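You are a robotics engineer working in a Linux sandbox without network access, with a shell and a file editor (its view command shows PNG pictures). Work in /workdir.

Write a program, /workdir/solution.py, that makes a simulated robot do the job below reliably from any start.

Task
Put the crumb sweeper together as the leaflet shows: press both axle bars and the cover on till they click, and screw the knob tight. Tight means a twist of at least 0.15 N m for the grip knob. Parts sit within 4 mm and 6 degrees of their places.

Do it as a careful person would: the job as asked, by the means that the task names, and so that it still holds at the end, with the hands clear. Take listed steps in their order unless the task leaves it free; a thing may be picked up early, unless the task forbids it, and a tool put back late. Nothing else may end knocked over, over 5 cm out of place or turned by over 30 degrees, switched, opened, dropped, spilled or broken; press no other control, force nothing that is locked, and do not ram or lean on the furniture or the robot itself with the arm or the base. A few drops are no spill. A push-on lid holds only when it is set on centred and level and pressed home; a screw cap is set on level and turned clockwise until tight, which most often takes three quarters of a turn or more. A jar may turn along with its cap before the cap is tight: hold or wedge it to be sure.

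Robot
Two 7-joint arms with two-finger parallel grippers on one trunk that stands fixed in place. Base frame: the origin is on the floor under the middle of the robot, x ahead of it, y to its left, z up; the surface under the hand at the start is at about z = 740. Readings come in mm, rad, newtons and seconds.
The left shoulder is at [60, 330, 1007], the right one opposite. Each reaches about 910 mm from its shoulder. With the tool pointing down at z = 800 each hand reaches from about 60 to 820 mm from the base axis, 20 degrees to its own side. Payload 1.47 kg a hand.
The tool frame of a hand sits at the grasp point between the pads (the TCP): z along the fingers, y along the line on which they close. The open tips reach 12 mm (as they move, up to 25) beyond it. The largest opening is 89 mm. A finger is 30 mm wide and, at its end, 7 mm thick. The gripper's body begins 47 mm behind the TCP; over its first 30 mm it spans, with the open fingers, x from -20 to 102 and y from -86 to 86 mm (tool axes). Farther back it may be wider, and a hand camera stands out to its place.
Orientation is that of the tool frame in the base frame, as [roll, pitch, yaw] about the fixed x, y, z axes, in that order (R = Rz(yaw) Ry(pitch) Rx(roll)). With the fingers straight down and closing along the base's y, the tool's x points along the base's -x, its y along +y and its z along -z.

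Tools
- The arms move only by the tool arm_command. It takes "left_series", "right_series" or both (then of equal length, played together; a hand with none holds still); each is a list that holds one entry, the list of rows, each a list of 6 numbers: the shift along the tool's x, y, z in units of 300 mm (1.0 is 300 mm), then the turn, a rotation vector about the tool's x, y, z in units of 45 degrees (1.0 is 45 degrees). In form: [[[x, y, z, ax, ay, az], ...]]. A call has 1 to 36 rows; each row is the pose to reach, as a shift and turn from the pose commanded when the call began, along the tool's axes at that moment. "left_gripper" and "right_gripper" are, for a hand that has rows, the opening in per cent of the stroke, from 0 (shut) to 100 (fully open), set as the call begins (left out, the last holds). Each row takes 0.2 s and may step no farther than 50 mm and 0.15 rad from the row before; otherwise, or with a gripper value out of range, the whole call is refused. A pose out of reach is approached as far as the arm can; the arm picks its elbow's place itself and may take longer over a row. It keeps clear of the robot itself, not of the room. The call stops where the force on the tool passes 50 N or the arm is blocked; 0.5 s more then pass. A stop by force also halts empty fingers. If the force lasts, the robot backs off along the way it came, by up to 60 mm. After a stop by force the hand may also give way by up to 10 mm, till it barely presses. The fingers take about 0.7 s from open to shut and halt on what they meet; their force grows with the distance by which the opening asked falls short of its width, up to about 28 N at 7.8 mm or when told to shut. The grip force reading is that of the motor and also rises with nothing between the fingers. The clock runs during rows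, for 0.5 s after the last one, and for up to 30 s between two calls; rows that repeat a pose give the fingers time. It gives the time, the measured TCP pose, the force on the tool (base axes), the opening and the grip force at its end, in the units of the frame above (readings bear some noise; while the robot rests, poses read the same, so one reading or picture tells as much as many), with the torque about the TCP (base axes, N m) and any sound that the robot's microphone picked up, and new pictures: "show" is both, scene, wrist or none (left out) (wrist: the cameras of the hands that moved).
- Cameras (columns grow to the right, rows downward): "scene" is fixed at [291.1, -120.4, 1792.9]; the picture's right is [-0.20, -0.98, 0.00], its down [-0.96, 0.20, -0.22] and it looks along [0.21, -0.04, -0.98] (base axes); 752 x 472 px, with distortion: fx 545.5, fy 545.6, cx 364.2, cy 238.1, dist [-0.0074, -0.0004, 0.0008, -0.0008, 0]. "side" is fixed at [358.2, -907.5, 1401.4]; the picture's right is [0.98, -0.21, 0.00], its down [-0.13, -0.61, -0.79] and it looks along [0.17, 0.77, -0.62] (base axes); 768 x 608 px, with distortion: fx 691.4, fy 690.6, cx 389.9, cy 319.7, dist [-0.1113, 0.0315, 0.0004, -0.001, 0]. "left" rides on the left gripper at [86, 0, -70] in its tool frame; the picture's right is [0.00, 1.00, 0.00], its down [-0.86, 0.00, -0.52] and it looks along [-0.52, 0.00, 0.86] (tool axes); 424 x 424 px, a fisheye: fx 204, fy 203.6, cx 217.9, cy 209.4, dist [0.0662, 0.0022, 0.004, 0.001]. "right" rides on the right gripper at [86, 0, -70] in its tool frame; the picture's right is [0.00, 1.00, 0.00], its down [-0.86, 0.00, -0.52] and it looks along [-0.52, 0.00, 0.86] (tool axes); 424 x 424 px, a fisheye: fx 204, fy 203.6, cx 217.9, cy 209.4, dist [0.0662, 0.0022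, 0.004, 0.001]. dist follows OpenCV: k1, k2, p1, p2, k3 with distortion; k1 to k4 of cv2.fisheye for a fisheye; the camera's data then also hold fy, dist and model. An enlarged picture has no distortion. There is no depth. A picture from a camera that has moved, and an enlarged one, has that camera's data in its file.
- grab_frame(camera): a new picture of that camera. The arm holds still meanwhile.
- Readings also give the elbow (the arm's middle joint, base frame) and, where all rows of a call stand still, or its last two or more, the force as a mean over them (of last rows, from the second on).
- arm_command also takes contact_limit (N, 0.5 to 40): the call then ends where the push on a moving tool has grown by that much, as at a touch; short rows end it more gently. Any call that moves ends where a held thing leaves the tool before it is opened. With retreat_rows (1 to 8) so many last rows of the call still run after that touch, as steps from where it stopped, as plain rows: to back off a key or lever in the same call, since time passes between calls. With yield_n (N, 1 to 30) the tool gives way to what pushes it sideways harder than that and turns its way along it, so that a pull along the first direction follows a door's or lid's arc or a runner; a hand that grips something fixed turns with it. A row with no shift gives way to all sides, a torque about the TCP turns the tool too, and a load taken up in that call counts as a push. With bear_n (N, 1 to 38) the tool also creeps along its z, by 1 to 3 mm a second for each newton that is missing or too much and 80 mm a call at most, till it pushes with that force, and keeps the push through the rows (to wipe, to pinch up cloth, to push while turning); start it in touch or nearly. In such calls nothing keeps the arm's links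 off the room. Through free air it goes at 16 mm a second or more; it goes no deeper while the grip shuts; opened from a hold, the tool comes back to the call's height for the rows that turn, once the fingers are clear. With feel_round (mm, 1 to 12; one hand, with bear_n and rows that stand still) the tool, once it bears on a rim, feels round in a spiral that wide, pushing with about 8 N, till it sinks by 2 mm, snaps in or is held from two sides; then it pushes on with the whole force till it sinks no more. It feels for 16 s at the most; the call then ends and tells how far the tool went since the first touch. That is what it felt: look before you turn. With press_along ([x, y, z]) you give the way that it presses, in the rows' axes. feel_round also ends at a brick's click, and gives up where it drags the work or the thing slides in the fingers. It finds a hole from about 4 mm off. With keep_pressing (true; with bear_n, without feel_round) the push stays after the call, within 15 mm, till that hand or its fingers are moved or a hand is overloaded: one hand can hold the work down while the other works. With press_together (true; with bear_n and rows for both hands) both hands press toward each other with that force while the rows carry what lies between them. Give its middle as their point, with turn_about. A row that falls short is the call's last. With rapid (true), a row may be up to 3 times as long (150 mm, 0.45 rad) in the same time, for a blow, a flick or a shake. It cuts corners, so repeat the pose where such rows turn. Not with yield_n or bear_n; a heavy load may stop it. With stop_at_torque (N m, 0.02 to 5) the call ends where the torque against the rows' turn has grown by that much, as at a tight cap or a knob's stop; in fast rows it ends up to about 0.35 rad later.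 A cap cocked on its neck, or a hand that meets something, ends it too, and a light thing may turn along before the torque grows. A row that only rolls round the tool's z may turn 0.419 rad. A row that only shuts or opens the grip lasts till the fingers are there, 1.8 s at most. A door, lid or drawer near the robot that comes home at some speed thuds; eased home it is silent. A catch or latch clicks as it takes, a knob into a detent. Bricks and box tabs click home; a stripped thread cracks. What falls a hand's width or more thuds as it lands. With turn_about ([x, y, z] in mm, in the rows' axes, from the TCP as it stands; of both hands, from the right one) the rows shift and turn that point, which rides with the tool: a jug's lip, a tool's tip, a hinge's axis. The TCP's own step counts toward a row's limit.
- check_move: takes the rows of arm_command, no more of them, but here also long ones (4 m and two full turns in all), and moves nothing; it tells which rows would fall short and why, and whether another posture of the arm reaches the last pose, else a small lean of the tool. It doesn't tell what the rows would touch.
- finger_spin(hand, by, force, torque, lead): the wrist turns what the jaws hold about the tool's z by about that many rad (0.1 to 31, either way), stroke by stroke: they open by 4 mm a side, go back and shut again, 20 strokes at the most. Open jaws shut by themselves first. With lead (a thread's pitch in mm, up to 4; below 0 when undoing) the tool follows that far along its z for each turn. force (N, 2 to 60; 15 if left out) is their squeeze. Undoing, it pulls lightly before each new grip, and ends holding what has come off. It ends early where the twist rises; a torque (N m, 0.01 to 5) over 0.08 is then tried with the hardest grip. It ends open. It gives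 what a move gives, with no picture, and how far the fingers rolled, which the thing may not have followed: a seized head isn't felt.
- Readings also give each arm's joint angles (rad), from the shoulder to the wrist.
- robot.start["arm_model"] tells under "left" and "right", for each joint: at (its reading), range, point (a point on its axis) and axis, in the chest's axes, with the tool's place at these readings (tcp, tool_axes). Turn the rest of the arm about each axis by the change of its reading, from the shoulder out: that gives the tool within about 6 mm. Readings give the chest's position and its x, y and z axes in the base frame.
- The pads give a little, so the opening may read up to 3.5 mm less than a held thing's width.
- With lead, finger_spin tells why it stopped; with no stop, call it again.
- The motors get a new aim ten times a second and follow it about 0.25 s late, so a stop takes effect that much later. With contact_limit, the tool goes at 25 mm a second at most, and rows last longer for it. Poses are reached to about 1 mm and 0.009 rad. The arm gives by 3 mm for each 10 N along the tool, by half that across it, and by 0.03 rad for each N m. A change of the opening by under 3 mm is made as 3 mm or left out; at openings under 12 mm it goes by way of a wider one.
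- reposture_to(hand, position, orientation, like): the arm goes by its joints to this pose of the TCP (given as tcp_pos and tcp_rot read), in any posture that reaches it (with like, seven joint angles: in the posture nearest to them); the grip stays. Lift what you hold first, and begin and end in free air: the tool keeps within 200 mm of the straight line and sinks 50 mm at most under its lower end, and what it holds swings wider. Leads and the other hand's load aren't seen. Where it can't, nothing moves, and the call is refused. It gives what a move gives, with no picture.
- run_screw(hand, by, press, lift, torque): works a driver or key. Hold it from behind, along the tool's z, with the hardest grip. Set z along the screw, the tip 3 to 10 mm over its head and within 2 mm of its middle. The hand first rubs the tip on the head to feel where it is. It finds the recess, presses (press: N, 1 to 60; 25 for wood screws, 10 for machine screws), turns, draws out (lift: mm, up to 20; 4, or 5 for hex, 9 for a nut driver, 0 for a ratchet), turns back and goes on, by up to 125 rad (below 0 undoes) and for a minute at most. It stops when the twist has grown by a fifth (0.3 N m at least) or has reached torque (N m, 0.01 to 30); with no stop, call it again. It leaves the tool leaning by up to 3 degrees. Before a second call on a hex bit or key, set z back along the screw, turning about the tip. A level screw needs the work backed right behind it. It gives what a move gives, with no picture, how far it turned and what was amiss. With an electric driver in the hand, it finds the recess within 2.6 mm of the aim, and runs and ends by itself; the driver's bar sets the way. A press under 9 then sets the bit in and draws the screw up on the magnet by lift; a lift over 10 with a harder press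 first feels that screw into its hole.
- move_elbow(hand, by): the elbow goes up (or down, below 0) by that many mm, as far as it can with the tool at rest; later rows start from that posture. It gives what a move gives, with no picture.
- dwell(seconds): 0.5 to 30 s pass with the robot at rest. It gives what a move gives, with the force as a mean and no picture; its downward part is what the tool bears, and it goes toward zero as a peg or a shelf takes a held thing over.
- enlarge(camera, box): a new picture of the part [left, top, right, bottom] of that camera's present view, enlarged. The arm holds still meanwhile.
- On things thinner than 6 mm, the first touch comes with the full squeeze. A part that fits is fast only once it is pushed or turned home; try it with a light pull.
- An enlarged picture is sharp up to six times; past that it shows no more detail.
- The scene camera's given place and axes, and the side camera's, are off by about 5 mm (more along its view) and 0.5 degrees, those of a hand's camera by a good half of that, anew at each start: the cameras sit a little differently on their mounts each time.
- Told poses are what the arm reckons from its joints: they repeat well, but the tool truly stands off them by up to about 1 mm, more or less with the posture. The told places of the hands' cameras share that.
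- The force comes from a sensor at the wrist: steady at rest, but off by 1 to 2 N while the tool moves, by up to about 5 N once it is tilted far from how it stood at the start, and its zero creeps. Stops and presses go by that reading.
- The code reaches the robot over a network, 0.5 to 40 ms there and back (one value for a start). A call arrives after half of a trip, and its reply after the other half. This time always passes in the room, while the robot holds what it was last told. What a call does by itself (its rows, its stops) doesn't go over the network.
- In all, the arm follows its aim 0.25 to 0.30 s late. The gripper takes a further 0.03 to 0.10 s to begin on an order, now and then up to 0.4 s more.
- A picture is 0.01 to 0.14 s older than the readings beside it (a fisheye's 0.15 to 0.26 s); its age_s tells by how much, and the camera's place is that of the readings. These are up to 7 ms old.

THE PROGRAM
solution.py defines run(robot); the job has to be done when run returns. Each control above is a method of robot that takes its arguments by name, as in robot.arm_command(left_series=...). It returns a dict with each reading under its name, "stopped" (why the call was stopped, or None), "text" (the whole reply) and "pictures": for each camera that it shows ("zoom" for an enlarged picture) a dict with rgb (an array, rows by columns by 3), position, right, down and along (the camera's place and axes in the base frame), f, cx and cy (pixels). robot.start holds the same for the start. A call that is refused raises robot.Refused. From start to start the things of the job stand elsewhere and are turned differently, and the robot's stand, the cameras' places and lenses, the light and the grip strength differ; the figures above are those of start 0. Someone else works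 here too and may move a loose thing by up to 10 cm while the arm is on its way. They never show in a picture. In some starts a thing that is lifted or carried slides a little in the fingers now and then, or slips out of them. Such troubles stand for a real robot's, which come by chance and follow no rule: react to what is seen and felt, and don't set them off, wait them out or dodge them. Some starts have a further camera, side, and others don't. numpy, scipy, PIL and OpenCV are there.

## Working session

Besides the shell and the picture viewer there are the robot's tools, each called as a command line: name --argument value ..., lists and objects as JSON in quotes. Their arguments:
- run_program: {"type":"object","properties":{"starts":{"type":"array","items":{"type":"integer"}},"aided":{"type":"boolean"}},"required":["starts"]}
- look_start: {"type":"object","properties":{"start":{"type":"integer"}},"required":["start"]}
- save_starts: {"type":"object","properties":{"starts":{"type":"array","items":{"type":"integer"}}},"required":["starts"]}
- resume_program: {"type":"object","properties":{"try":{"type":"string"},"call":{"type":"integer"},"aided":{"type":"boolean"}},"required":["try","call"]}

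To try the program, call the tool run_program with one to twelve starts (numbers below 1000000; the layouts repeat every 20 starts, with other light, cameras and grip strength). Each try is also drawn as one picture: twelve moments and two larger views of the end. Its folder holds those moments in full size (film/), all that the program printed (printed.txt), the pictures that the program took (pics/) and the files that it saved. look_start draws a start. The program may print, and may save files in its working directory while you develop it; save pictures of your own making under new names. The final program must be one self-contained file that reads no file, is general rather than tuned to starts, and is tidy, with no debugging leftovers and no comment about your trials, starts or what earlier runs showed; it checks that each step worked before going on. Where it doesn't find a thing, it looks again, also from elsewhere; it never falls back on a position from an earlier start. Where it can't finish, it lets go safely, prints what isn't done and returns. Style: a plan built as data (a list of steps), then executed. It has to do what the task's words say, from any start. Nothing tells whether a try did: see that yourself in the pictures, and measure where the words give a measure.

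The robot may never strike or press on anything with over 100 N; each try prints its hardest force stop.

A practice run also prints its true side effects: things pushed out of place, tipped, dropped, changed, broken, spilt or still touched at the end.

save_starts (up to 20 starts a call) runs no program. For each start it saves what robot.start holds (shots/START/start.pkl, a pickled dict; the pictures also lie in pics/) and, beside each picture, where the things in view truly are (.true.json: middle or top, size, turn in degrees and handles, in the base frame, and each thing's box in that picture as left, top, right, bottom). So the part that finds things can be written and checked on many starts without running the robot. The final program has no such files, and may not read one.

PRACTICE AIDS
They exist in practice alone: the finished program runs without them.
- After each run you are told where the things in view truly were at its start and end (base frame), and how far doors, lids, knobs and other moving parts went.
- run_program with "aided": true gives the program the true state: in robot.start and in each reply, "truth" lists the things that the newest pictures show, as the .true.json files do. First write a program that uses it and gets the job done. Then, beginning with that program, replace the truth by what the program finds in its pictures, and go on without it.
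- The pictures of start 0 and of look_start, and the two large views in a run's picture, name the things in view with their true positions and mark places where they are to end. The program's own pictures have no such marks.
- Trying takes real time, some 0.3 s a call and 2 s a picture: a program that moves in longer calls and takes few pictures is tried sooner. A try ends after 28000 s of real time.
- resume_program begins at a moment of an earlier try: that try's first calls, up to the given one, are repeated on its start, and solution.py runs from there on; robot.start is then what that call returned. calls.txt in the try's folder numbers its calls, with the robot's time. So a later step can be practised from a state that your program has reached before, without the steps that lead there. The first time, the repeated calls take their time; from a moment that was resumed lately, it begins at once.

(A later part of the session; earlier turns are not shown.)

```bash
cd /workdir; for s in 3 8 10 11; do echo == $s; grep -nE "DROPPED|STRAY|SETBACK|REFUSED|thud|passed its|blocked|PUSHED|SHORT|reposture|park" runs/021_start$s/log.txt | grep -v -e injected -e "travel<park" | sed 's/ F \[.*q7//; s/ tilt 0.0[0-9]//; s/[()'"'"']//g' | cut -c1-130 | head -$([ $s = 3 ] && echo 70 || echo 22); done
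```

```text
== 3
22:DROPPED wheel axle by
36:STRAY wheel axle up, [509.99 -111.75 749.06] yaw 156.51, room 27 truth [510.0, -111.0, 749.0], 149
84:DROPPED wheel axle by
96:STRAY wheel axle up, [558.74 17.87 749.67] yaw 156.17 tilt 1.56, room 2 truth [558.0, 18.0, 749.0], 40
102:PUSHED True
112:STRAY wheel axle up, [421.39 77.48 749.45] yaw 157.08, room 4 truth [420.0, 78.0, 749.0], 45
129:STRAY wheel axle up, [540.76 100.47 749.44] yaw 135.31, room 55 truth [540.0, 100.0, 749.0], 45
222:DROPPED brush roller by
234:STRAY brush roller up, [579.07 12.07 751.13] yaw 156.58 tilt 3.45, room 1 truth [579.0, 12.0, 752.0], 0
240:PUSHED True
250:STRAY brush roller up, [441.75 71.38 750.26] yaw 156.19 tilt 4.60, room 2 truth [442.0, 72.0, 752.0], 0
267:STRAY brush roller up, [460.87 120.27 752.62] yaw 179.62, room 61 truth [460.0, 120.0, 752.0], 0
314:DROPPED comb by
326:STRAY comb up, [531.78 23.99 749.60] yaw 157.42 tilt 2.29, room 1 truth [532.0, 25.0, 751.0], 0
332:PUSHED True
342:STRAY comb up, [421.43 70.36 750.80] yaw 157.34 tilt 1.10, room 3 truth [421.0, 71.0, 751.0], 0
359:STRAY comb up, [520.47 99.97 751.85] yaw 135.00, room 51 truth [520.0, 100.0, 751.0], 0
406:DROPPED crumb pan by
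418:STRAY crumb pan up, [553.17 23.92 750.25] yaw 155.90 tilt 6.46, room 0 truth [554.0, 24.0, 752.0], 0
424:PUSHED True
434:STRAY crumb pan up, [407.99 81.66 752.37] yaw 168.11, room 17 truth [407.0, 81.0, 752.0], 0
451:STRAY crumb pan up, [459.24 120.68 752.34] yaw -179.73, room 61 truth [459.0, 120.0, 752.0], 0
499:DROPPED crumb pan side
511:STRAY crumb pan rolled0, [513.05 -129.83 753.96] yaw 148.72, room 33 truth [513.0, -129.0, 753.0], 90
543:STRAY crumb pan rolled1, [599.66 299.33 752.54] yaw 179.98, room 247 truth None
590:STRAY crumb pan up, [602.00 303.07 752.31] yaw 179.67, room 251 truth [601.0, 302.0, 752.0], 0
637:DROPPED axle bar by
649:STRAY axle bar rolled0, [541.44 11.69 764.60] yaw -22.56 tilt 8.97, room 0 truth [546.0, 19.0, 745.0], 0
655:SETBACK the fingers have missed the axle bar
666:STRAY axle bar up, [550.79 8.56 759.09] yaw 154.68 tilt 10.79, room 0 truth [546.0, 19.0, 745.0], 0
673:SETBACK the fingers have missed the axle bar
684:STRAY axle bar up, [546.20 19.00 746.56] yaw 157.25 tilt 5.98, room 2 truth [546.0, 19.0, 745.0], 0
690:PUSHED True
698:STRAY axle bar up, [683.86 -37.98 745.35] yaw 157.54, room 3 truth [683.0, -40.0, 745.0], 0
709:#527 942s rise<park<use l [379.70 520.20 999.00] yaw 60.39 tilt 0.19 1.03
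710:#528 947s park<use<overviews l [380.20 520.60 999.80] yaw 59.99 tilt 0.18 0.70
717:STRAY axle bar up, [360.83 -100.56 745.38] yaw 134.70, room 52 truth [360.0, -100.0, 745.0], 0
771:DROPPED axle bar by
796:STRAY axle bar up, [533.45 22.95 745.34] yaw 157.04 tilt 5.37, room 2 truth [533.0, 23.0, 745.0], 0
815:STRAY axle bar up, [379.64 -79.79 745.38] yaw 135.03, room 58 truth [379.0, -80.0, 745.0], 0
869:DROPPED cover on
879:STRAY cover up, [506.69 7.40 784.66] yaw 161.98 tilt 9.25, room 0 truth [506.0, 7.0, 785.0], 9
896:STRAY cover up, [399.10 119.83 761.25] yaw -135.43, room 53 truth [400.0, 120.0, 762.0], 0
951:DROPPED grip knob tip
963:STRAY grip knob None truth [397.0, 28.0, 760.0], 71
971:STRAY grip knob None truth [397.0, 28.0, 760.0], 71
987:STRAY grip knob None truth [397.0, 28.0, 760.0], 71
997:STRAY grip knob None truth [397.0, 28.0, 760.0], 71
1006:STRAY grip knob rolled0, [395.90 24.55 762.55] yaw 144.84, room 39 truth [397.0, 28.0, 760.0], 71
1020:SETBACK the grip knob is not where it was
1024:#768 1386s rise<park<use l [381.10 520.40 1001.00] yaw 60.22 tilt 0.21 0.24
1025:#769 1389s park<use<overviews l [380.30 520.40 999.90] yaw 60.28 tilt 0.23 0.70
1031:SHORT 3.1796226191168637 True
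1060:SETBACK the grip knob is not where it was
1133:SETBACK the grip knob does not go into its place
1146:STRAY grip knob None truth [374.0, 34.0, 760.0], 72
1151:STRAY grip knob None truth [374.0, 34.0, 760.0], 72
1162:STRAY grip knob None truth [374.0, 34.0, 760.0], 72
1169:STRAY grip knob None truth [374.0, 34.0, 760.0], 72
1176:STRAY grip knob None truth [374.0, 34.0, 760.0], 72
1185:STRAY grip knob None truth [374.0, 34.0, 760.0], 72
1196:SETBACK the grip knob is not where it was
1205:STRAY grip knob None truth [374.0, 34.0, 760.0], 72
1210:STRAY grip knob None truth [374.0, 34.0, 760.0], 72
1221:STRAY grip knob None truth [374.0, 34.0, 760.0], 72
1228:STRAY grip knob None truth [374.0, 34.0, 760.0], 72
1235:STRAY grip knob rolled0, [375.90 34.48 760.80] yaw -106.73, room 78 truth [374.0, 34.0, 760.0], 72
1241:SETBACK the fingers have missed the grip knob
1243:#942 1755s rise<park<use r [380.80 -520.40 999.60] yaw -60.10 tilt 0.24 1.09
1244:#943 1758s park<use<run r [379.80 -519.90 1000.30] yaw -60.39 tilt 0.15 0.73
== 8
22:DROPPED wheel axle by
35:STRAY wheel axle up, [474.41 -95.14 747.00] yaw 91.63 tilt 2.27, room 0 truth [475.0, -96.0, 749.0], 147
41:PUSHED True
51:STRAY wheel axle up, [471.99 -34.21 748.49] yaw 93.71, room 9 truth [472.0, -35.0, 749.0], 157
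68:STRAY wheel axle up, [499.92 79.60 748.47] yaw 134.73, room 55 truth [501.0, 79.0, 749.0], 157
116:DROPPED wheel axle by
128:STRAY wheel axle up, [495.58 -104.92 749.03] yaw -91.70, room 3 truth [495.0, -104.0, 749.0], 57
133:PUSHED True
143:STRAY wheel axle up, [496.83 -136.36 748.26] yaw -91.73 tilt 1.07, room 2 truth [496.0, -135.0, 749.0], 67
148:PUSHED True
158:STRAY wheel axle up, [495.43 -166.69 748.65] yaw -92.35 tilt 1.15, room 2 truth [495.0, -165.0, 749.0], 67
163:PUSHED True
173:STRAY wheel axle up, [494.10 -197.18 747.86] yaw -93.32 tilt 2.12, room 1 truth [494.0, -196.0, 749.0], 67
178:PUSHED True
188:STRAY wheel axle up, [492.59 -227.31 748.62] yaw -93.81 tilt 3.16, room 1 truth [492.0, -226.0, 749.0], 67
194:SETBACK the fingers have missed the wheel axle
205:STRAY wheel axle up, [491.05 -227.17 748.52] yaw -94.06 tilt 2.73, room 3 truth [490.0, -226.0, 749.0], 68
211:SETBACK the fingers have missed the wheel axle
222:STRAY wheel axle up, [490.26 -226.71 748.70] yaw -95.40 tilt 2.67, room 2 truth [490.0, -225.0, 749.0], 90
228:SETBACK the fingers have missed the wheel axle
239:STRAY wheel axle up, [490.29 -226.01 748.42] yaw -94.74, room 3 truth [490.0, -225.0, 749.0], 90
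245:SETBACK the fingers have missed the wheel axle
== 10
22:DROPPED wheel axle by
34:STRAY wheel axle up, [639.70 -120.95 749.49] yaw -88.76 tilt 1.59, room 1 truth [638.0, -120.0, 749.0], 3
39:PUSHED True
49:STRAY wheel axle up, [641.46 -240.17 746.10] yaw -89.27 tilt 2.42, room 2 truth [642.0, -240.0, 749.0], 0
57:#43 110s grip<release<set_down r [340.40 60.60 761.60] yaw 44.69 tilt 0.21 0.83 heard: thud
144:SETBACK no hand gets the wheel axle to its place
191:SETBACK no hand gets the wheel axle to its place
238:SETBACK no hand gets the wheel axle to its place
285:SETBACK no hand gets the wheel axle to its place
332:SETBACK no hand gets the wheel axle to its place
== 11
22:DROPPED wheel axle by
34:STRAY wheel axle up, [462.33 -275.82 748.69] yaw -172.94, room 9 truth [463.0, -276.0, 749.0], 9
40:SETBACK the fingers have missed the wheel axle
51:STRAY wheel axle up, [462.37 -275.66 748.57] yaw -174.35, room 13 truth [463.0, -276.0, 749.0], 0
68:STRAY wheel axle up, [439.59 41.11 748.52] yaw -134.64, room 52 truth [440.0, 41.0, 749.0], 0
115:DROPPED wheel axle by
127:STRAY wheel axle up, [518.90 -263.72 748.91] yaw -0.67, room 4 truth [520.0, -264.0, 749.0], 52
132:PUSHED True
142:STRAY wheel axle up, [638.25 -265.25 749.10] yaw 178.20, room 4 truth [639.0, -266.0, 749.0], 45
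148:SETBACK the fingers have missed the wheel axle
159:STRAY wheel axle up, [638.84 -267.01 749.27] yaw 179.83, room 7 truth [639.0, -267.0, 749.0], 55
165:SETBACK the fingers have missed the wheel axle
176:STRAY wheel axle up, [639.75 -267.81 749.28] yaw -178.56, room 9 truth [641.0, -268.0, 749.0], 47
182:SETBACK the fingers have missed the wheel axle
193:STRAY wheel axle up, [640.46 -267.43 749.31] yaw -178.19, room 8 truth [641.0, -268.0, 749.0], 45
199:SETBACK the fingers have missed the wheel axle
210:STRAY wheel axle up, [640.21 -266.05 749.35] yaw -178.13, room 8 truth [641.0, -267.0, 749.0], 45
216:SETBACK the fingers have missed the wheel axle
```

```bash
cd /workdir; wc -l src/*.py; cat mk.sh; ls runs | tail -20
```

```text
   73 src/a_head.py
  117 src/b_solid.py
  111 src/c_parts.py
  179 src/d_view.py
  127 src/e_find.py
  183 src/f_hand.py
  134 src/g_bench.py
  392 src/h_skills.py
  175 src/h_strays.py
   68 src/i_plan.py
 1559 total
#!/bin/bash
# development build: library parts + logging + experiment
cat src/*.py dx.py "$@" > solution.py; python3 -c "exec(open('solution.py').read())"
017_start129
017_start130
017_start136
018_start0
018_start13
018_start15
018_start2
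018_start4
018_start5
018_start7
018_start9
019_start1
019_start3
019_start6
019_start8
020_start0
021_start10
021_start11
021_start3
021_start8
```

```bash
cd /workdir; cat src/a_head.py src/b_solid.py src/c_parts.py
```

```text
"""Assembles the crumb sweeper as its leaflet shows.

Every part is known by a small solid model. Parts are found by colour in a plan view of the table
and then measured by fitting the model's edges to a hand camera's picture. A held part and the
place it goes to are measured in the same picture, and each part is set down by touch.
Lengths are in mm, forces in N, angles in rad.
"""
import functools
import itertools
import math
from collections import namedtuple

import cv2
import numpy as np
from scipy.spatial.transform import Rotation

TABLE_Z = 740.0
EX, EY, EZ = np.eye(3)
SIDES = (1, -1)
QUARTER = math.pi / 2


# ---------------------------------------------------------------- poses (4 x 4 matrices)

def pose(position=(0, 0, 0), turn=(0, 0, 0)):
    T = np.eye(4)
    T[:3, :3] = Rotation.from_rotvec(np.array(turn, float)).as_matrix()
    T[:3, 3] = position
    return T


def flat(x, y, z, yaw=0.0):
    return pose((x, y, z), (0, 0, yaw))


FINGERS_DOWN = pose(turn=(math.pi, 0, 0))


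def inverse(T):
    return np.linalg.inv(T)


def carry(T, points):
    return points @ T[:3, :3].T + T[:3, 3]


def raised(T, height):
    return pose((0, 0, height)) @ T


def levelled(T):
    return flat(*T[:3, 3], yaw_of(T))


def turn_of(T):
    return Rotation.from_matrix(T[:3, :3]).as_rotvec()


def yaw_of(T):
    return math.atan2(T[1, 0], T[0, 0])


def wrap(angle, period=2 * math.pi):
    return (angle + period / 2) % period - period / 2


def norm(v):
    return float(np.linalg.norm(v))


def unit(v):
    return v / np.maximum(np.linalg.norm(v, axis=-1, keepdims=True), 1e-9)


# ---------------------------------------------------------------- solid models

# Rough colour of each surface; only the sense of the contrast between two of them is used.
PAINT = {"table": (115, 115, 100), "grey": (72, 80, 90), "black": (28, 29, 32),
         "white": (175, 185, 188), "steel": (140, 148, 155), "yellow": (140, 120, 25),
         "green": (45, 110, 70), "blue": (35, 72, 125), "navy": (18, 40, 75),
         "red": (145, 40, 42), "bristle": (50, 47, 36), "unknown": (0, 0, 0)}
PAINTS = list(PAINT)
COLOUR_AXES = np.array([[1 / 3, 1 / 3, 1 / 3], [1, -1, 0], [-0.5, -0.5, 1]], np.float32)
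TINTS = np.array(list(PAINT.values()), np.float32) @ COLOUR_AXES.T
TABLE, UNKNOWN = PAINTS.index("table"), PAINTS.index("unknown")


class Solid:
    """A convex body spanned between rings of equally many corners."""

    def __init__(self, paint, rings):
        rings = np.array(rings, float)
        m, n = rings.shape[:2]
        self.rings = rings
        self.paint = PAINTS.index(paint)
        self.corners = rings.reshape(-1, 3)
        a, b = rings[:-1], np.roll(rings[1:], -1, 1)
        sides = np.cross(b - a, rings[1:] - np.roll(rings[:-1], -1, 1)).reshape(-1, 3)
        caps = [np.cross(r - r[0], np.roll(r, -1, 0) - r[0]).sum(0) for r in rings[[0, -1]]]
        self.normals = unit(np.vstack([sides, caps]))
        on_face = np.vstack([a.reshape(-1, 3), rings[0, 0], rings[-1, 0]])
        outward = np.sign((self.normals * (on_face - self.corners.mean(0))).sum(1))
        self.normals *= outward[:, None]
        self.offsets = (self.normals * on_face).sum(1)
        edges = []
        for i in range(m):
            for j in range(n):
                below = (i - 1) * n + j if i else (m - 1) * n
                above = i * n + j if i < m - 1 else (m - 1) * n + 1
                edges.append((i * n + j, i * n + (j + 1) % n, below, above))
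                if i < m - 1:
                    edges.append((i * n + j, (i + 1) * n + j, i * n + j, i * n + (j - 1) % n))
        self.edges = np.array(edges)
        faces = self.normals[self.edges[:, 2:]]
        self.sharp = (faces[:, 0] * faces[:, 1]).sum(1) < 0.8
        self.centre = (self.corners.min(0) + self.corners.max(0)) / 2
        self.radius = np.linalg.norm(self.corners - self.centre, axis=1).max()

    def moved(self, T):
        return Solid(PAINTS[self.paint], carry(T, self.rings))


def box(paint, xs, ys, zs):
    outline = [(xs[0], ys[0]), (xs[1], ys[0]), (xs[1], ys[1]), (xs[0], ys[1])]
    return Solid(paint, [[(x, y, z) for x, y in outline] for z in zs])


def turned(paint, profile, axis=2, at=(0, 0, 0), sides=28):
    """A body of revolution; the profile lists (place along the axis, radius)."""
    angles = np.arange(sides) * 2 * math.pi / sides
    rings = [np.c_[r * np.cos(angles), r * np.sin(angles), np.full(sides, h)] for h, r in profile]
    return Solid(paint, np.roll(rings, axis - 2, 2) + at)


def rounded(paint, levels):
    """A block with round upright corners; levels list (z, half length, half width, radius)."""
    rings = []
    for z, x, y, r in levels:
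        rings.append([(sx * (x - r) + r * math.cos(a), sy * (y - r) + r * math.sin(a), z)
                      for k, (sx, sy) in enumerate([(1, 1), (-1, 1), (-1, -1), (1, -1)])
                      for a in (k + np.arange(4) / 3) * math.pi / 2])
    return Solid(paint, rings)


def first_hits(bodies, eye, rays):
    """Distance, paint and surface normal of what each ray meets; bodies are (solids, pose)."""
    reach = np.full(len(rays), np.inf)
    paint = np.full(len(rays), TABLE)
    normal = np.tile(EZ, (len(rays), 1))
    for solids, T in bodies:
        start, along = carry(inverse(T), eye), rays @ T[:3, :3]
        for solid in solids:
            to_centre = solid.centre - start
            near = np.flatnonzero(to_centre @ to_centre - (along @ to_centre) ** 2 < solid.radius ** 2)
            if not near.size:
                continue
            slope = along[near] @ solid.normals.T
            slope[slope == 0] = 1e-12
            crossing = (solid.offsets - solid.normals @ start) / slope
            entries = np.where(slope < 0, crossing, -np.inf)
            face, entry = entries.argmax(1), entries.max(1)
            leave = np.where(slope > 0, crossing, np.inf).min(1)
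            hit = (entry < leave) & (entry > 0) & (entry < reach[near])
            reach[near[hit]] = entry[hit]
            paint[near[hit]] = solid.paint
            normal[near[hit]] = solid.normals[face[hit]] @ T[:3, :3].T
    return reach, paint, normal


def heights(bodies, points):
    """The height of whatever lies topmost at each of these places."""
    eye = points.mean(0) + 1e4 * EZ
    return np.maximum(eye[2] - first_hits(bodies, eye, unit(points - eye))[0], TABLE_Z)


def edge_samples(solids, eye, spacing):
    """Points and directions along the creases and outlines that face the eye (model axes)."""
    points, tangents = [], []
    for solid in solids:
        facing = (solid.normals @ eye > solid.offsets)[solid.edges[:, 2:]]
        shown = (facing[:, 0] != facing[:, 1]) | (facing[:, 0] & solid.sharp)
        a, b = solid.corners[solid.edges[shown, 0]], solid.corners[solid.edges[shown, 1]]
        lengths = np.linalg.norm(b - a, axis=1)
        counts = np.diff(np.round(np.r_[0, np.cumsum(lengths)] / spacing)).astype(int)
        which = np.repeat(np.arange(len(a)), counts)
        share = (np.arange(len(which)) - (np.cumsum(counts) - counts)[which] + 0.5) / counts[which]
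        points.append(a[which] + share[:, None] * (b - a)[which])
        tangents.append(unit(b - a)[which])
    return np.vstack(points), np.vstack(tangents)



# ---------------------------------------------------------------- the parts (x is the long axis)

def slab(paint, outline, ys):
    return Solid(paint, [[(x, y, z) for x, z in outline] for y in ys])


def chassis_solids():
    notches = [(-77, 2.85, 6.6), (-19, 2.85, 9.8), (0, 4.35, 11), (19, 2.85, 9.8), (77, 2.85, 6.6)]
    stops = [-96] + [x + k * half for x, half, _ in notches for k in (-1, 1)] + [96]
    solids = []
    for s in SIDES:
        rail = (s * 36, s * 46)
        for a, b in zip(stops[::2], stops[1::2]):
            solids.append(slab("grey", [(a, 0), (b, 0), (b, 18), (b - 2, 20), (a + 2, 20), (a, 18)], rail))
        solids += [box("grey", (x - half, x + half), rail, (0, floor)) for x, half, floor in notches]
        solids += [turned("grey", [(20, 2), (26.2, 2), (27, 1.4)], at=(t * 49, s * 41, 0), sides=10) for t in SIDES]
        solids += [box("grey", (s * a, s * b), (-36, 36), (0, top))
                   for a, b, top in [(32, 34, 8), (34, 62, 3), (62, 64, 8), (92, 96, 8.3)]]
    return solids


def spindle_solids(body, radius, end, end_from, end_radius, bevel):
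    solids = [turned(body, [(-end_from, radius), (end_from, radius)], 0)]
    for s in SIDES:
        rim = [(end_from, -bevel), (end_from + bevel, 0), (34.9 - bevel, 0), (34.9, -bevel)]
        solids.append(turned(end, [(s * x, end_radius + r) for x, r in rim], 0))
        solids.append(turned("steel", [(s * 34.9, 2.5), (s * 44.4, 2.5), (s * 45, 1.9)], 0, sides=12))
    return solids


def finger_solids(opening, paint="black"):
    """The two fingers in the tool's axes; what lies farther back only hides things."""
    def blade(half, end, r):
        arc = [(half - r + r * math.cos(a), end - r + r * math.sin(a)) for a in np.arange(4) * math.pi / 6]
        return [(half, end - 40)] + arc + [(-x, z) for x, z in arc[::-1]] + [(-half, end - 40)]

    tip, y = tip_reach(opening), opening / 2
    solids = []
    for s in SIDES:
        solids += [slab(paint, blade(14.6, tip - 1.5, 3.2), (s * y, s * (y + 2))),
                   slab(paint, blade(15.6, tip, 4.1), (s * (y + 2), s * (y + 6.9))),
                   box(paint, (-7.7, 7.7), (s * (y + 6.9), s * (y + 13.85)), (tip - 45, tip - 11.8)),
                   box("unknown", (-22, 22), (s * (y - 1), s * (y + 45)), (-70, tip - 38))]
    return solids + [box("unknown", (-30, 35), (-90, 90), (-200, -47))]


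def tip_reach(opening):
    """How far the finger tips stand beyond the TCP."""
    return float(np.interp(opening, [0, 16, 30, 40, 50, 70, 80, 89], [25, 25.2, 24.9, 24, 22.7, 18.7, 15.6, 12.3]))


class Kind:
    """A kind of part. It is gripped across `width` with the finger tips at the pose `tips`;
    `rest` is its origin's height over the table, `period` the turn after which it looks the same.
    A part that has rolled over about its long axis is a kind of its own."""

    def __init__(self, name, solids, width, tips, rest=0.0, period=math.pi):
        self.name, self.solids, self.width, self.tips = name, solids, width, tips
        self.rest, self.period = rest, period
        corners = np.vstack([solid.corners for solid in solids])
        self.low, self.high = corners.min(0), corners.max(0)
        self.middle = (self.low + self.high) / 2

    def rolled(self, angle, period=2 * math.pi):
        """The same part lying on the table after a roll that takes its top toward -y."""
        turn = pose(turn=(angle, 0, 0))
        askew = Kind(self.name, [solid.moved(turn) for solid in self.solids], 0, None)
        half, shift = askew.high - askew.middle, pose(-askew.middle)
        return Kind(self.name, [solid.moved(shift) for solid in askew.solids], 2 * half[1], flat(0, 0, -2),
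                    half[2], period)

    def turns(self):
        return [flat(0, 0, 0, yaw) for yaw in np.arange(0, 6.2, self.period or QUARTER / 2)]

    def grip(self):
        """The part's pose in the tool's axes when it is held as meant."""
        return inverse(self.tips @ FINGERS_DOWN @ flat(0, 0, -tip_reach(self.width)))

    def gap(self, T, points):
        """Distance of these points from the part's outline on the table."""
        local = np.abs(carry(inverse(levelled(T)), points)[..., :2])
        return np.linalg.norm(np.maximum(local - self.high[:2], 0), axis=-1)

    def outline(self, T):
        steps = np.linspace(-1, 1, 7)
        return carry(T, np.array([(x, y, 0) for x in steps for y in steps]) * self.high)


CHASSIS = Kind("chassis", chassis_solids(), 10, flat(0, 41, 4))
AXLE = Kind("wheel axle", spindle_solids("white", 5, "black", 27, 9, 1), 10, flat(0, 0, -4.5), rest=9)
ROLLER = Kind("brush roller", spindle_solids("bristle", 11.5, "yellow", 31.7, 11.9, 0.65), 23.5, flat(0, 0, -4.5),
              rest=12)
COMB = Kind("comb", [box("green", (-34.9, 34.9), (-4, 4), (0, 22.8)), box("green", (-31, 31), (-4.6, 4.6), (1.5, 14.5))]
            + [box("green", (s * 34.9, s * 44.7), (-4, 4), (5.3, 13.4)) for s in SIDES], 8, flat(0, 0, 15))
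PAN = Kind("crumb pan", [rounded("blue", [(0, 33.2, 12.1, 2.5), (1.2, 34.3, 13.25, 3.7), (23.5, 35, 13.5, 3.7),
                                          (24, 34.6, 13, 3.2)]),
                         rounded("navy", [(23, 33.2, 11.75, 2), (24.05, 33.2, 11.75, 2)])], 27, flat(0, 0, 16.5))
BAR = Kind("axle bar", [box("white", (-93, 93), (-5, 5), (0, 10))]
           + [turned("black", [(9, 2.6), (10.05, 2.6)], at=(s * 49, 0, 0), sides=12) for s in SIDES],
           10, flat(-21, 0, 4))
COVER = Kind("cover", [box("red", (-99.4, 99.4), (-49.35, 49.35), (0, 17.4)),
                       turned("red", [(17.4, 16.1), (31.5, 16.1), (32.5, 15.1)]),
                       turned("steel", [(32.5, 4), (43.2, 4), (44, 3.2)], sides=14)], 33, flat(0, 0, 20, QUARTER))
KNOB = Kind("grip knob", [turned("black", [(0, 14.1), (10, 14.1)]),
                          turned("black", [(10, 13), (18.6, 20.3), (23, 21.9), (31.2, 21.9), (32.7, 19.4), (35, 10)])],
            43.5, flat(0, 0, 17), period=0)
ROLLED_OVER = {COMB: [COMB.rolled(QUARTER)], PAN: [PAN.rolled(QUARTER), PAN.rolled(math.pi)],
               BAR: [BAR.rolled(QUARTER, math.pi)], KNOB: [KNOB.rolled(1.65), KNOB.rolled(math.pi)]}
```

```bash
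cd /workdir; cat src/d_view.py src/e_find.py
```

```text
# ---------------------------------------------------------------- pictures and model fitting

Edges = namedtuple("Edges", "points across contrast")
Fit = namedtuple("Fit", "pose support count points targets across weights")


def shaded(paint, normal):
    return TINTS[paint] * (0.6 + 0.4 * np.clip(normal[:, 2:], 0, 1))


class View:
    """One picture with its camera, which stands where it is told to unless `camera` is given."""

    def __init__(self, picture, camera=None, hides=()):
        self.rgb = np.asarray(picture["rgb"])
        if camera is None:
            axes = np.array([picture["right"], picture["down"], picture["along"]], float).T
            camera = pose(picture["position"], Rotation.from_matrix(axes).as_rotvec())
        self.pose = camera
        self.focal = np.array([picture["f"], picture.get("fy", picture["f"])], float)
        self.middle = np.array([picture["cx"], picture["cy"]], float)
        self.model, self.dist = picture.get("model"), picture.get("dist")
        self.hides = list(hides)
        self.size = np.array(self.rgb.shape[1::-1])
        self.tints = cv2.GaussianBlur(self.rgb.astype(np.float32), (0, 0), 0.6) @ COLOUR_AXES.T

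    @property
    def eye(self):
        return self.pose[:3, 3]

    def project(self, points, camera=None):
        x, y, z = np.moveaxis(carry(inverse(self.pose if camera is None else camera), points), -1, 0)
        if self.model == "fisheye":
            r = np.hypot(x, y) + 1e-9
            angle = np.arctan2(r, z)
            gain = angle * np.polyval([*self.dist[::-1], 1], angle ** 2) / r
            x, y = x * gain, y * gain
        else:
            x, y = x / np.maximum(z, 1), y / np.maximum(z, 1)
            if self.model == "radial":
                k1, k2, p1, p2, k3 = self.dist
                r2 = np.minimum(x * x + y * y, 1.5)
                gain = np.polyval([k3, k2, k1, 1], r2)
                x, y = (x * gain + 2 * p1 * x * y + p2 * (r2 + 2 * x * x),
                        y * gain + 2 * p2 * x * y + p1 * (r2 + 2 * y * y))
        return np.stack([x, y], -1) * self.focal + self.middle

    def shows(self, pixels, margin=4):
        inside = ((pixels > margin) & (pixels < self.size - 1 - margin)).all(-1)
        if self.model == "fisheye":
            inside &= np.linalg.norm(pixels - self.middle, axis=-1) < 1.1 * self.focal[0]
        return inside

    def sample(self, pixels, image=None):
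        """The picture's values at an (n, m, 2) array of pixel places."""
        image = self.tints if image is None else image
        return cv2.remap(image, pixels.astype(np.float32), None, cv2.INTER_LINEAR,
                         borderMode=cv2.BORDER_REPLICATE)

    def mm_per_pixel(self, point):
        step = self.project(np.array([point, point + self.pose[:3, 0]]))
        return 1 / norm(step[1] - step[0])

    def edges(self, solids, T, others=()):
        """The model's edges that this picture should show, with the contrast expected of each."""
        scale = self.mm_per_pixel(T[:3, 3])
        local, tangents = edge_samples(solids, carry(inverse(T), self.eye), max(1.0, 2.5 * scale))
        points, tangents = carry(T, local), tangents @ T[:3, :3].T
        pixels = self.project(points)
        rays = unit(points - self.eye)
        aside = unit(np.cross(tangents, rays))
        bodies = [(solids, T), *others, *self.hides]
        distance = np.linalg.norm(points - self.eye, axis=1)
        keep = self.shows(pixels) & (first_hits(bodies, self.eye, rays)[0] > distance - 0.3)
        keep &= np.linalg.norm(np.cross(tangents, rays), axis=1) > 0.25
        hues, tints = [], []
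        for gap in (2.2, 0.7, -0.7, -2.2):
            _, paint, normal = first_hits(bodies, self.eye, unit(points + gap * scale * aside - self.eye))
            keep &= paint != UNKNOWN
            hues.append(TINTS[paint, 1:])
            tints.append(shaded(paint, normal))
        contrast = tints[1] - tints[2]
        before, own, after = np.linalg.norm(np.diff(tints, axis=0), axis=2)
        keep &= (own > 20) & (np.maximum(before, after) < np.maximum(25, 0.55 * own))
        contrast[np.linalg.norm(hues[1] - hues[2], axis=1) > 35, 0] *= 0.25
        along = unit(self.project(points + 0.2 * tangents) - pixels)
        across = along[:, ::-1] * (1, -1)
        across *= np.sign((across * (self.project(points + 0.2 * aside) - pixels)).sum(1))[:, None]
        return Edges(local[keep], across[keep], unit(contrast[keep]))

    def edge_strength(self, edges, T, steps, adapt):
        """Contrast in the expected sense at each edge point, so many pixels across the edge;
        with `adapt`, the colours found beside the edge correct that sense."""
        pixels = self.project(carry(T, edges.points))
        places = pixels[:, None] + np.r_[steps[0] - 0.5, steps, steps[-1] + 0.5][:, None] * edges.across[:, None]
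        along = edges.across[:, None, ::-1] * (1, -1)
        profile = sum(self.sample(places + k * along) for k in (-1, 0, 1)) / 3
        sense = edges.contrast
        if adapt:
            seen = unit((profile[:, -3] - profile[:, 2]) * (1, 0.4, 0.4))
            sense = np.where((unit(profile[:, -3] - profile[:, 2]) * sense).sum(1, keepdims=True) > 0.2, seen, sense)
        return pixels, ((profile[:, 2:] - profile[:, :-2]) * sense[:, None]).sum(2)

    def likeness(self, kind, T, others):
        """How well the picture's light and dark go with those of a part at T, from -1 to 1."""
        points = carry(T, np.random.default_rng(0).uniform(kind.low, kind.high, (3000, 3)))
        rays, pixels = unit(points - self.eye), self.project(points)
        reach, paint, normal = first_hits([(kind.solids, T)], self.eye, rays)
        shown = self.shows(pixels) & (reach < first_hits([*others, *self.hides], self.eye, rays)[0])
        both = np.array([shaded(paint, normal)[shown, 0], self.sample(pixels[None])[0, shown, 0]])
        both -= both.sum(1, keepdims=True) / max(shown.sum(), 1)
        return float(unit(both[0]) @ unit(both[1]))


def search(view, solids, T, span, others=()):
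    """The pose within `span` (shifts and turns in the model's axes) whose edges match best."""
    edges = view.edges(solids, T, others)
    if len(edges.points) < 12:
        return T
    pick = np.linspace(0, len(edges.points) - 1, min(len(edges.points), 220)).astype(int)
    points, across, contrast = (a[pick] for a in edges)
    scale = view.mm_per_pixel(T[:3, 3])
    lever = np.sqrt([(points[:, [1, 2]] ** 2).sum(1).max(), (points[:, [0, 2]] ** 2).sum(1).max(),
                     (points[:, :2] ** 2).sum(1).max()])
    span = np.array(span, float)
    travel = span * np.r_[1, 1, 1, lever]
    step = max(1.2 * scale, 0.5)
    while np.prod(2 * np.ceil(travel / step) + 1) > 5000:
        step *= 1.15
    blur = max(0.6 * step / scale, 0.7)
    image = cv2.GaussianBlur(view.tints, (0, 0), blur)
    grid = np.stack(np.meshgrid(*[np.linspace(-s, s, 2 * int(n) + 1) for s, n in
                                  zip(span, np.ceil(travel / step))]), -1).reshape(-1, 6)
    turns = Rotation.from_rotvec(grid[:, 3:]).as_matrix()
    pixels = view.project(carry(T, points @ turns.transpose(0, 2, 1) + grid[:, None, :3]))
    rise = view.sample(pixels + blur * across, image) - view.sample(pixels - blur * across, image)
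    best = grid[np.tanh((rise * contrast).sum(2) / 20).sum(1).argmax()]
    T = T @ pose(best[:3], best[3:])
    if step > max(2 * scale, 0.8):
        return search(view, solids, T, np.minimum(span, 1.3 * step / np.r_[1, 1, 1, lever]), others)
    return T


def refine(view, solids, T, sigma, others=(), prior=None):
    """Least-squares fit of the model's edges; `sigma` tells how well the prior pose is known."""
    prior = T if prior is None else prior
    sigma = np.maximum(sigma, 1e-5)
    for radius in (3.5, 2.5, 2.0):
        edges = view.edges(solids, T, others)
        if len(edges.points) < 12:
            return Fit(T, 0.0, 0, None, None, None, None)
        steps = np.arange(-radius - 0.5, radius + 0.6, 0.5)
        pixels, strength = view.edge_strength(edges, T, steps, adapt=radius < 2.5)
        inner = strength[:, 1:-1]
        peaks = (inner >= strength[:, :-2]) & (inner > strength[:, 2:]) & (inner > 2.0)
        k = (peaks * inner * np.exp(-0.5 * (steps[1:-1] / radius) ** 2)).argmax(1)
        rows = np.arange(len(k))
        before, peak, after = (strength[rows, k + i] for i in range(3))
        shift = steps[k + 1] + 0.25 * (before - after) / np.minimum(before - 2 * peak + after, -1e-6)
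        found = peaks[rows, k]
        targets = pixels + (found * shift)[:, None] * edges.across
        trust = found * np.clip(peak / 8, 0, 1)

        def misses(U):
            return ((view.project(carry(U, edges.points)) - targets) * edges.across).sum(1)

        for _ in range(4):
            miss = misses(T)
            nudges = np.diag([1e-2] * 3 + [1e-4] * 3)
            slopes = np.stack([(misses(T @ pose(d[:3], d[3:])) - miss) / d.max() for d in nudges], 1)
            weights = trust / (1 + (miss / (0.3 * radius)) ** 2)
            off = inverse(prior) @ T
            normal = slopes.T * weights @ slopes + np.diag(sigma ** -2)
            step = -np.linalg.solve(normal, slopes.T @ (weights * miss) + np.r_[off[:3, 3], turn_of(off)] / sigma ** 2)
            T = T @ pose(step[:3], step[3:])
    support = float((found & (np.abs(misses(T)) < 1.0)).mean())
    return Fit(T, support, len(k), edges.points, targets, edges.across, weights)



# ---------------------------------------------------------------- finding things by colour

PLAN_STEP = 2.0
PLAN_POINTS = np.stack(np.meshgrid(np.arange(150, 960, PLAN_STEP), np.arange(-680, 520, PLAN_STEP),
                                   [TABLE_Z + 10]), -1)[:, :, 0]
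WORK_AREA = (np.abs(PLAN_POINTS[..., :2] - (500, -40)) < (240, 420)).all(-1)
# Bounds of log brightness, log(red / green) and log(blue / green), each against the table's.
SHADES = {"table": [((-0.6, -0.06, -0.08), (0.3, 0.06, 0.045))],
          "white": [((0.12, -0.1, 0.03), (2, 0.05, 0.2))],
          "dark": [((-4, -0.2, 0.06), (-0.1, 0.06, 0.28)), ((-4, -0.2, -0.12), (-0.5, 0.1, 0.28))],
          "yellow": [((-4, 0.0, -3), (1, 0.3, -0.15))],
          "green": [((-4, -3, -0.6), (1, -0.18, -0.05))],
          "blue": [((-4, -3, 0.25), (1, -0.15, 3))],
          "red": [((-4, 0.3, -0.2), (1, 3, 0.4))]}
SHADE_OF = np.array([{"grey": "dark", "black": "dark", "navy": "blue", "bristle": "yellow"}.get(p, p) for p in PAINTS])
LEVEL = np.array([5, 5, 0.1, 0.001, 0.001, 0.1])


class PlanView:
    """A picture spread out on the table and sorted into shades."""

    def __init__(self, view):
        self.view = view
        pixels = view.project(PLAN_POINTS)
        rays = unit(PLAN_POINTS - view.eye)
        seen = view.shows(pixels) & (rays[..., 2] < -0.5)
        seen[seen] = np.isinf(first_hits(view.hides, view.eye, rays[seen])[0])
        self.seen = seen
        blur = max(0.5, 0.4 * PLAN_STEP / view.mm_per_pixel(np.median(PLAN_POINTS[seen], 0)))
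        rgb = view.sample(pixels, cv2.GaussianBlur(view.rgb.astype(np.float32), (0, 0), blur)) + 6
        colour = np.log(np.dstack([rgb.mean(2), rgb[..., 0] / rgb[..., 1], rgb[..., 2] / rgb[..., 1]]))
        lit = seen & (colour[..., 0] > 3.7)
        bins = np.arange(-0.25, 0.15, 0.01)
        counts = np.histogram2d(*colour[lit & WORK_AREA, 1:].T, [bins, bins])[0]
        hue = bins[np.array(np.unravel_index(cv2.GaussianBlur(counts, (0, 0), 1.5).argmax(), counts.shape))] + 0.005
        bare = lit & (np.abs(colour[..., 1:] - hue).max(2) < 0.04)
        sums = cv2.blur(np.dstack([colour[..., 0] * bare, bare]), (75, 75))
        usual = np.median(colour[bare, 0]) if bare.any() else 4.6
        colour[..., 0] -= (sums[..., 0] + 0.02 * usual) / (sums[..., 1] + 0.02)
        colour[..., 1:] -= hue
        self.maps = {shade: (seen & np.any([cv2.inRange(colour, *b) for b in bounds], 0)).astype(np.float32)
                     for shade, bounds in SHADES.items()}

    def candidates(self, kind, allowed):
        """Poses at which the shades lie as they do on the part and on the table around it."""
        best, angle = np.zeros((2, *allowed.shape), np.float32)
        for yaw in np.arange(0, kind.period or 0.01, min(0.2, 8 / kind.high[0])):
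            cover = [np.maximum(cv2.filter2D(self.maps[shade], -1, mask / mask.sum(), borderType=cv2.BORDER_CONSTANT), 0)
                     for shade, mask in stencils(kind, yaw).items()]
            score = np.prod(cover, 0) ** (2 / len(cover)) * allowed
            angle[score > best] = yaw
            best = np.maximum(best, score)
        for _ in range(4):
            spot = np.unravel_index(best.argmax(), best.shape)
            if best[spot] < 0.25:
                return
            T = flat(*PLAN_POINTS[spot][:2], TABLE_Z + kind.rest, angle[spot])
            yield T, best[spot]
            best[kind.gap(T, PLAN_POINTS) < 12] = 0

    def find(self, kind, allowed):
        """Poses of such parts, the surest first."""
        found = []
        for T, score in self.candidates(kind, allowed):
            T = search(self.view, kind.solids, T, (14, 14, 0, 0, 0, 0.2 if kind.period else 0))
            fit = refine(self.view, kind.solids, T, LEVEL)
            if fit.support > 0.5 and score * fit.support > 0.25:
                found.append((score * fit.support, fit.pose))
        return [T for _, T in sorted(found, key=lambda f: -f[0])]

    def agreement(self, solids, T, others):
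        """How well the shades bear out a body at T: the share of its least matching shade."""
        near = np.linalg.norm(PLAN_POINTS - T[:3, 3], axis=-1) < 160
        eye, rays = self.view.eye, unit(PLAN_POINTS[near] - self.view.eye)
        reach, paint, _ = first_hits([(solids, T)], eye, rays)
        shown = (reach < first_hits([*others, *self.view.hides], eye, rays)[0]) & self.seen[near]
        areas = {shade: shown & (SHADE_OF[paint] == shade) for shade in SHADES}
        return min((self.maps[shade][near][area].mean() for shade, area in areas.items()
                    if area.sum() > 0.2 * shown.sum()), default=0.0)

    def patches(self, kind, bodies, margin):
        """Patches of the part's colour that lie `margin` clear of that colour on the known bodies;
        each as a pose along it."""
        shade, known = SHADE_OF[kind.solids[0].paint], np.zeros(self.seen.shape, np.uint8)
        eye = self.view.eye
        known[self.seen] = SHADE_OF[first_hits(bodies, eye, unit(PLAN_POINTS[self.seen] - eye))[1]] == shade
        clear = cv2.distanceTransform(1 - known, cv2.DIST_L2, 3) > margin / PLAN_STEP
        odd = self.maps[shade].astype(np.uint8) * clear
        odd = cv2.morphologyEx(cv2.morphologyEx(odd, cv2.MORPH_CLOSE, np.ones((3, 3))), cv2.MORPH_OPEN, np.ones((3, 3)))
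        count, labels, stats, _ = cv2.connectedComponentsWithStats(odd)
        usual = stencils(kind, 0.0)[shade].sum()
        for label in sorted(range(1, count), key=lambda label: -stats[label, cv2.CC_STAT_AREA]):
            if 0.25 < stats[label, cv2.CC_STAT_AREA] / usual < 5 and WORK_AREA[labels == label].any():
                cells = PLAN_POINTS[labels == label]
                along = np.linalg.eigh(np.cov(cells[:, :2].T))[1][:, 1]
                yield flat(*cells.mean(0), math.atan2(along[1], along[0]))

    def leaflet(self):
        """Outline of the standing leaflet as it covers the plan, or None."""
        paper = cv2.morphologyEx(self.maps["white"].astype(np.uint8), cv2.MORPH_CLOSE, np.ones((3, 3)))
        paper[PLAN_POINTS[..., 0] < 560] = 0
        filled = np.zeros_like(paper)
        cv2.drawContours(filled, cv2.findContours(paper, cv2.RETR_EXTERNAL, cv2.CHAIN_APPROX_SIMPLE)[0], -1, 1, -1)
        filled = cv2.morphologyEx(filled, cv2.MORPH_OPEN, np.ones((13, 13)))
        blobs = [c for c in cv2.findContours(filled, cv2.RETR_EXTERNAL, cv2.CHAIN_APPROX_SIMPLE)[0]
                 if cv2.contourArea(c) * PLAN_STEP ** 2 > 12000]
        if not blobs:
            return None
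        columns, rows = cv2.convexHull(max(blobs, key=cv2.contourArea))[:, 0].T
        return PLAN_POINTS[rows, columns, :2].astype(np.float32)


@functools.lru_cache(maxsize=None)
def stencils(kind, yaw):
    """Where each shade shows when the part is seen from straight above, and a rim of table round it."""
    half = math.ceil((norm(kind.high[:2]) + 14) / PLAN_STEP)
    line = np.arange(-half, half + 1) * PLAN_STEP
    points = np.stack(np.meshgrid(line, line, [0]), -1).reshape(-1, 3)
    eye = 1e4 * EZ
    paint = first_hits([(kind.solids, flat(0, 0, 0, yaw))], eye, unit(points - eye))[1].reshape(len(line), -1)
    shade = SHADE_OF[paint]
    away = cv2.distanceTransform((paint == TABLE).astype(np.uint8), cv2.DIST_L2, 3) * PLAN_STEP
    masks = {name: shade == name for name in SHADES if (shade == name).sum() > 0.1 * (paint != TABLE).sum()}
    masks["table"] = (away > 5) & (away < 13)
    return {name: mask.astype(np.float32) for name, mask in masks.items()}
```

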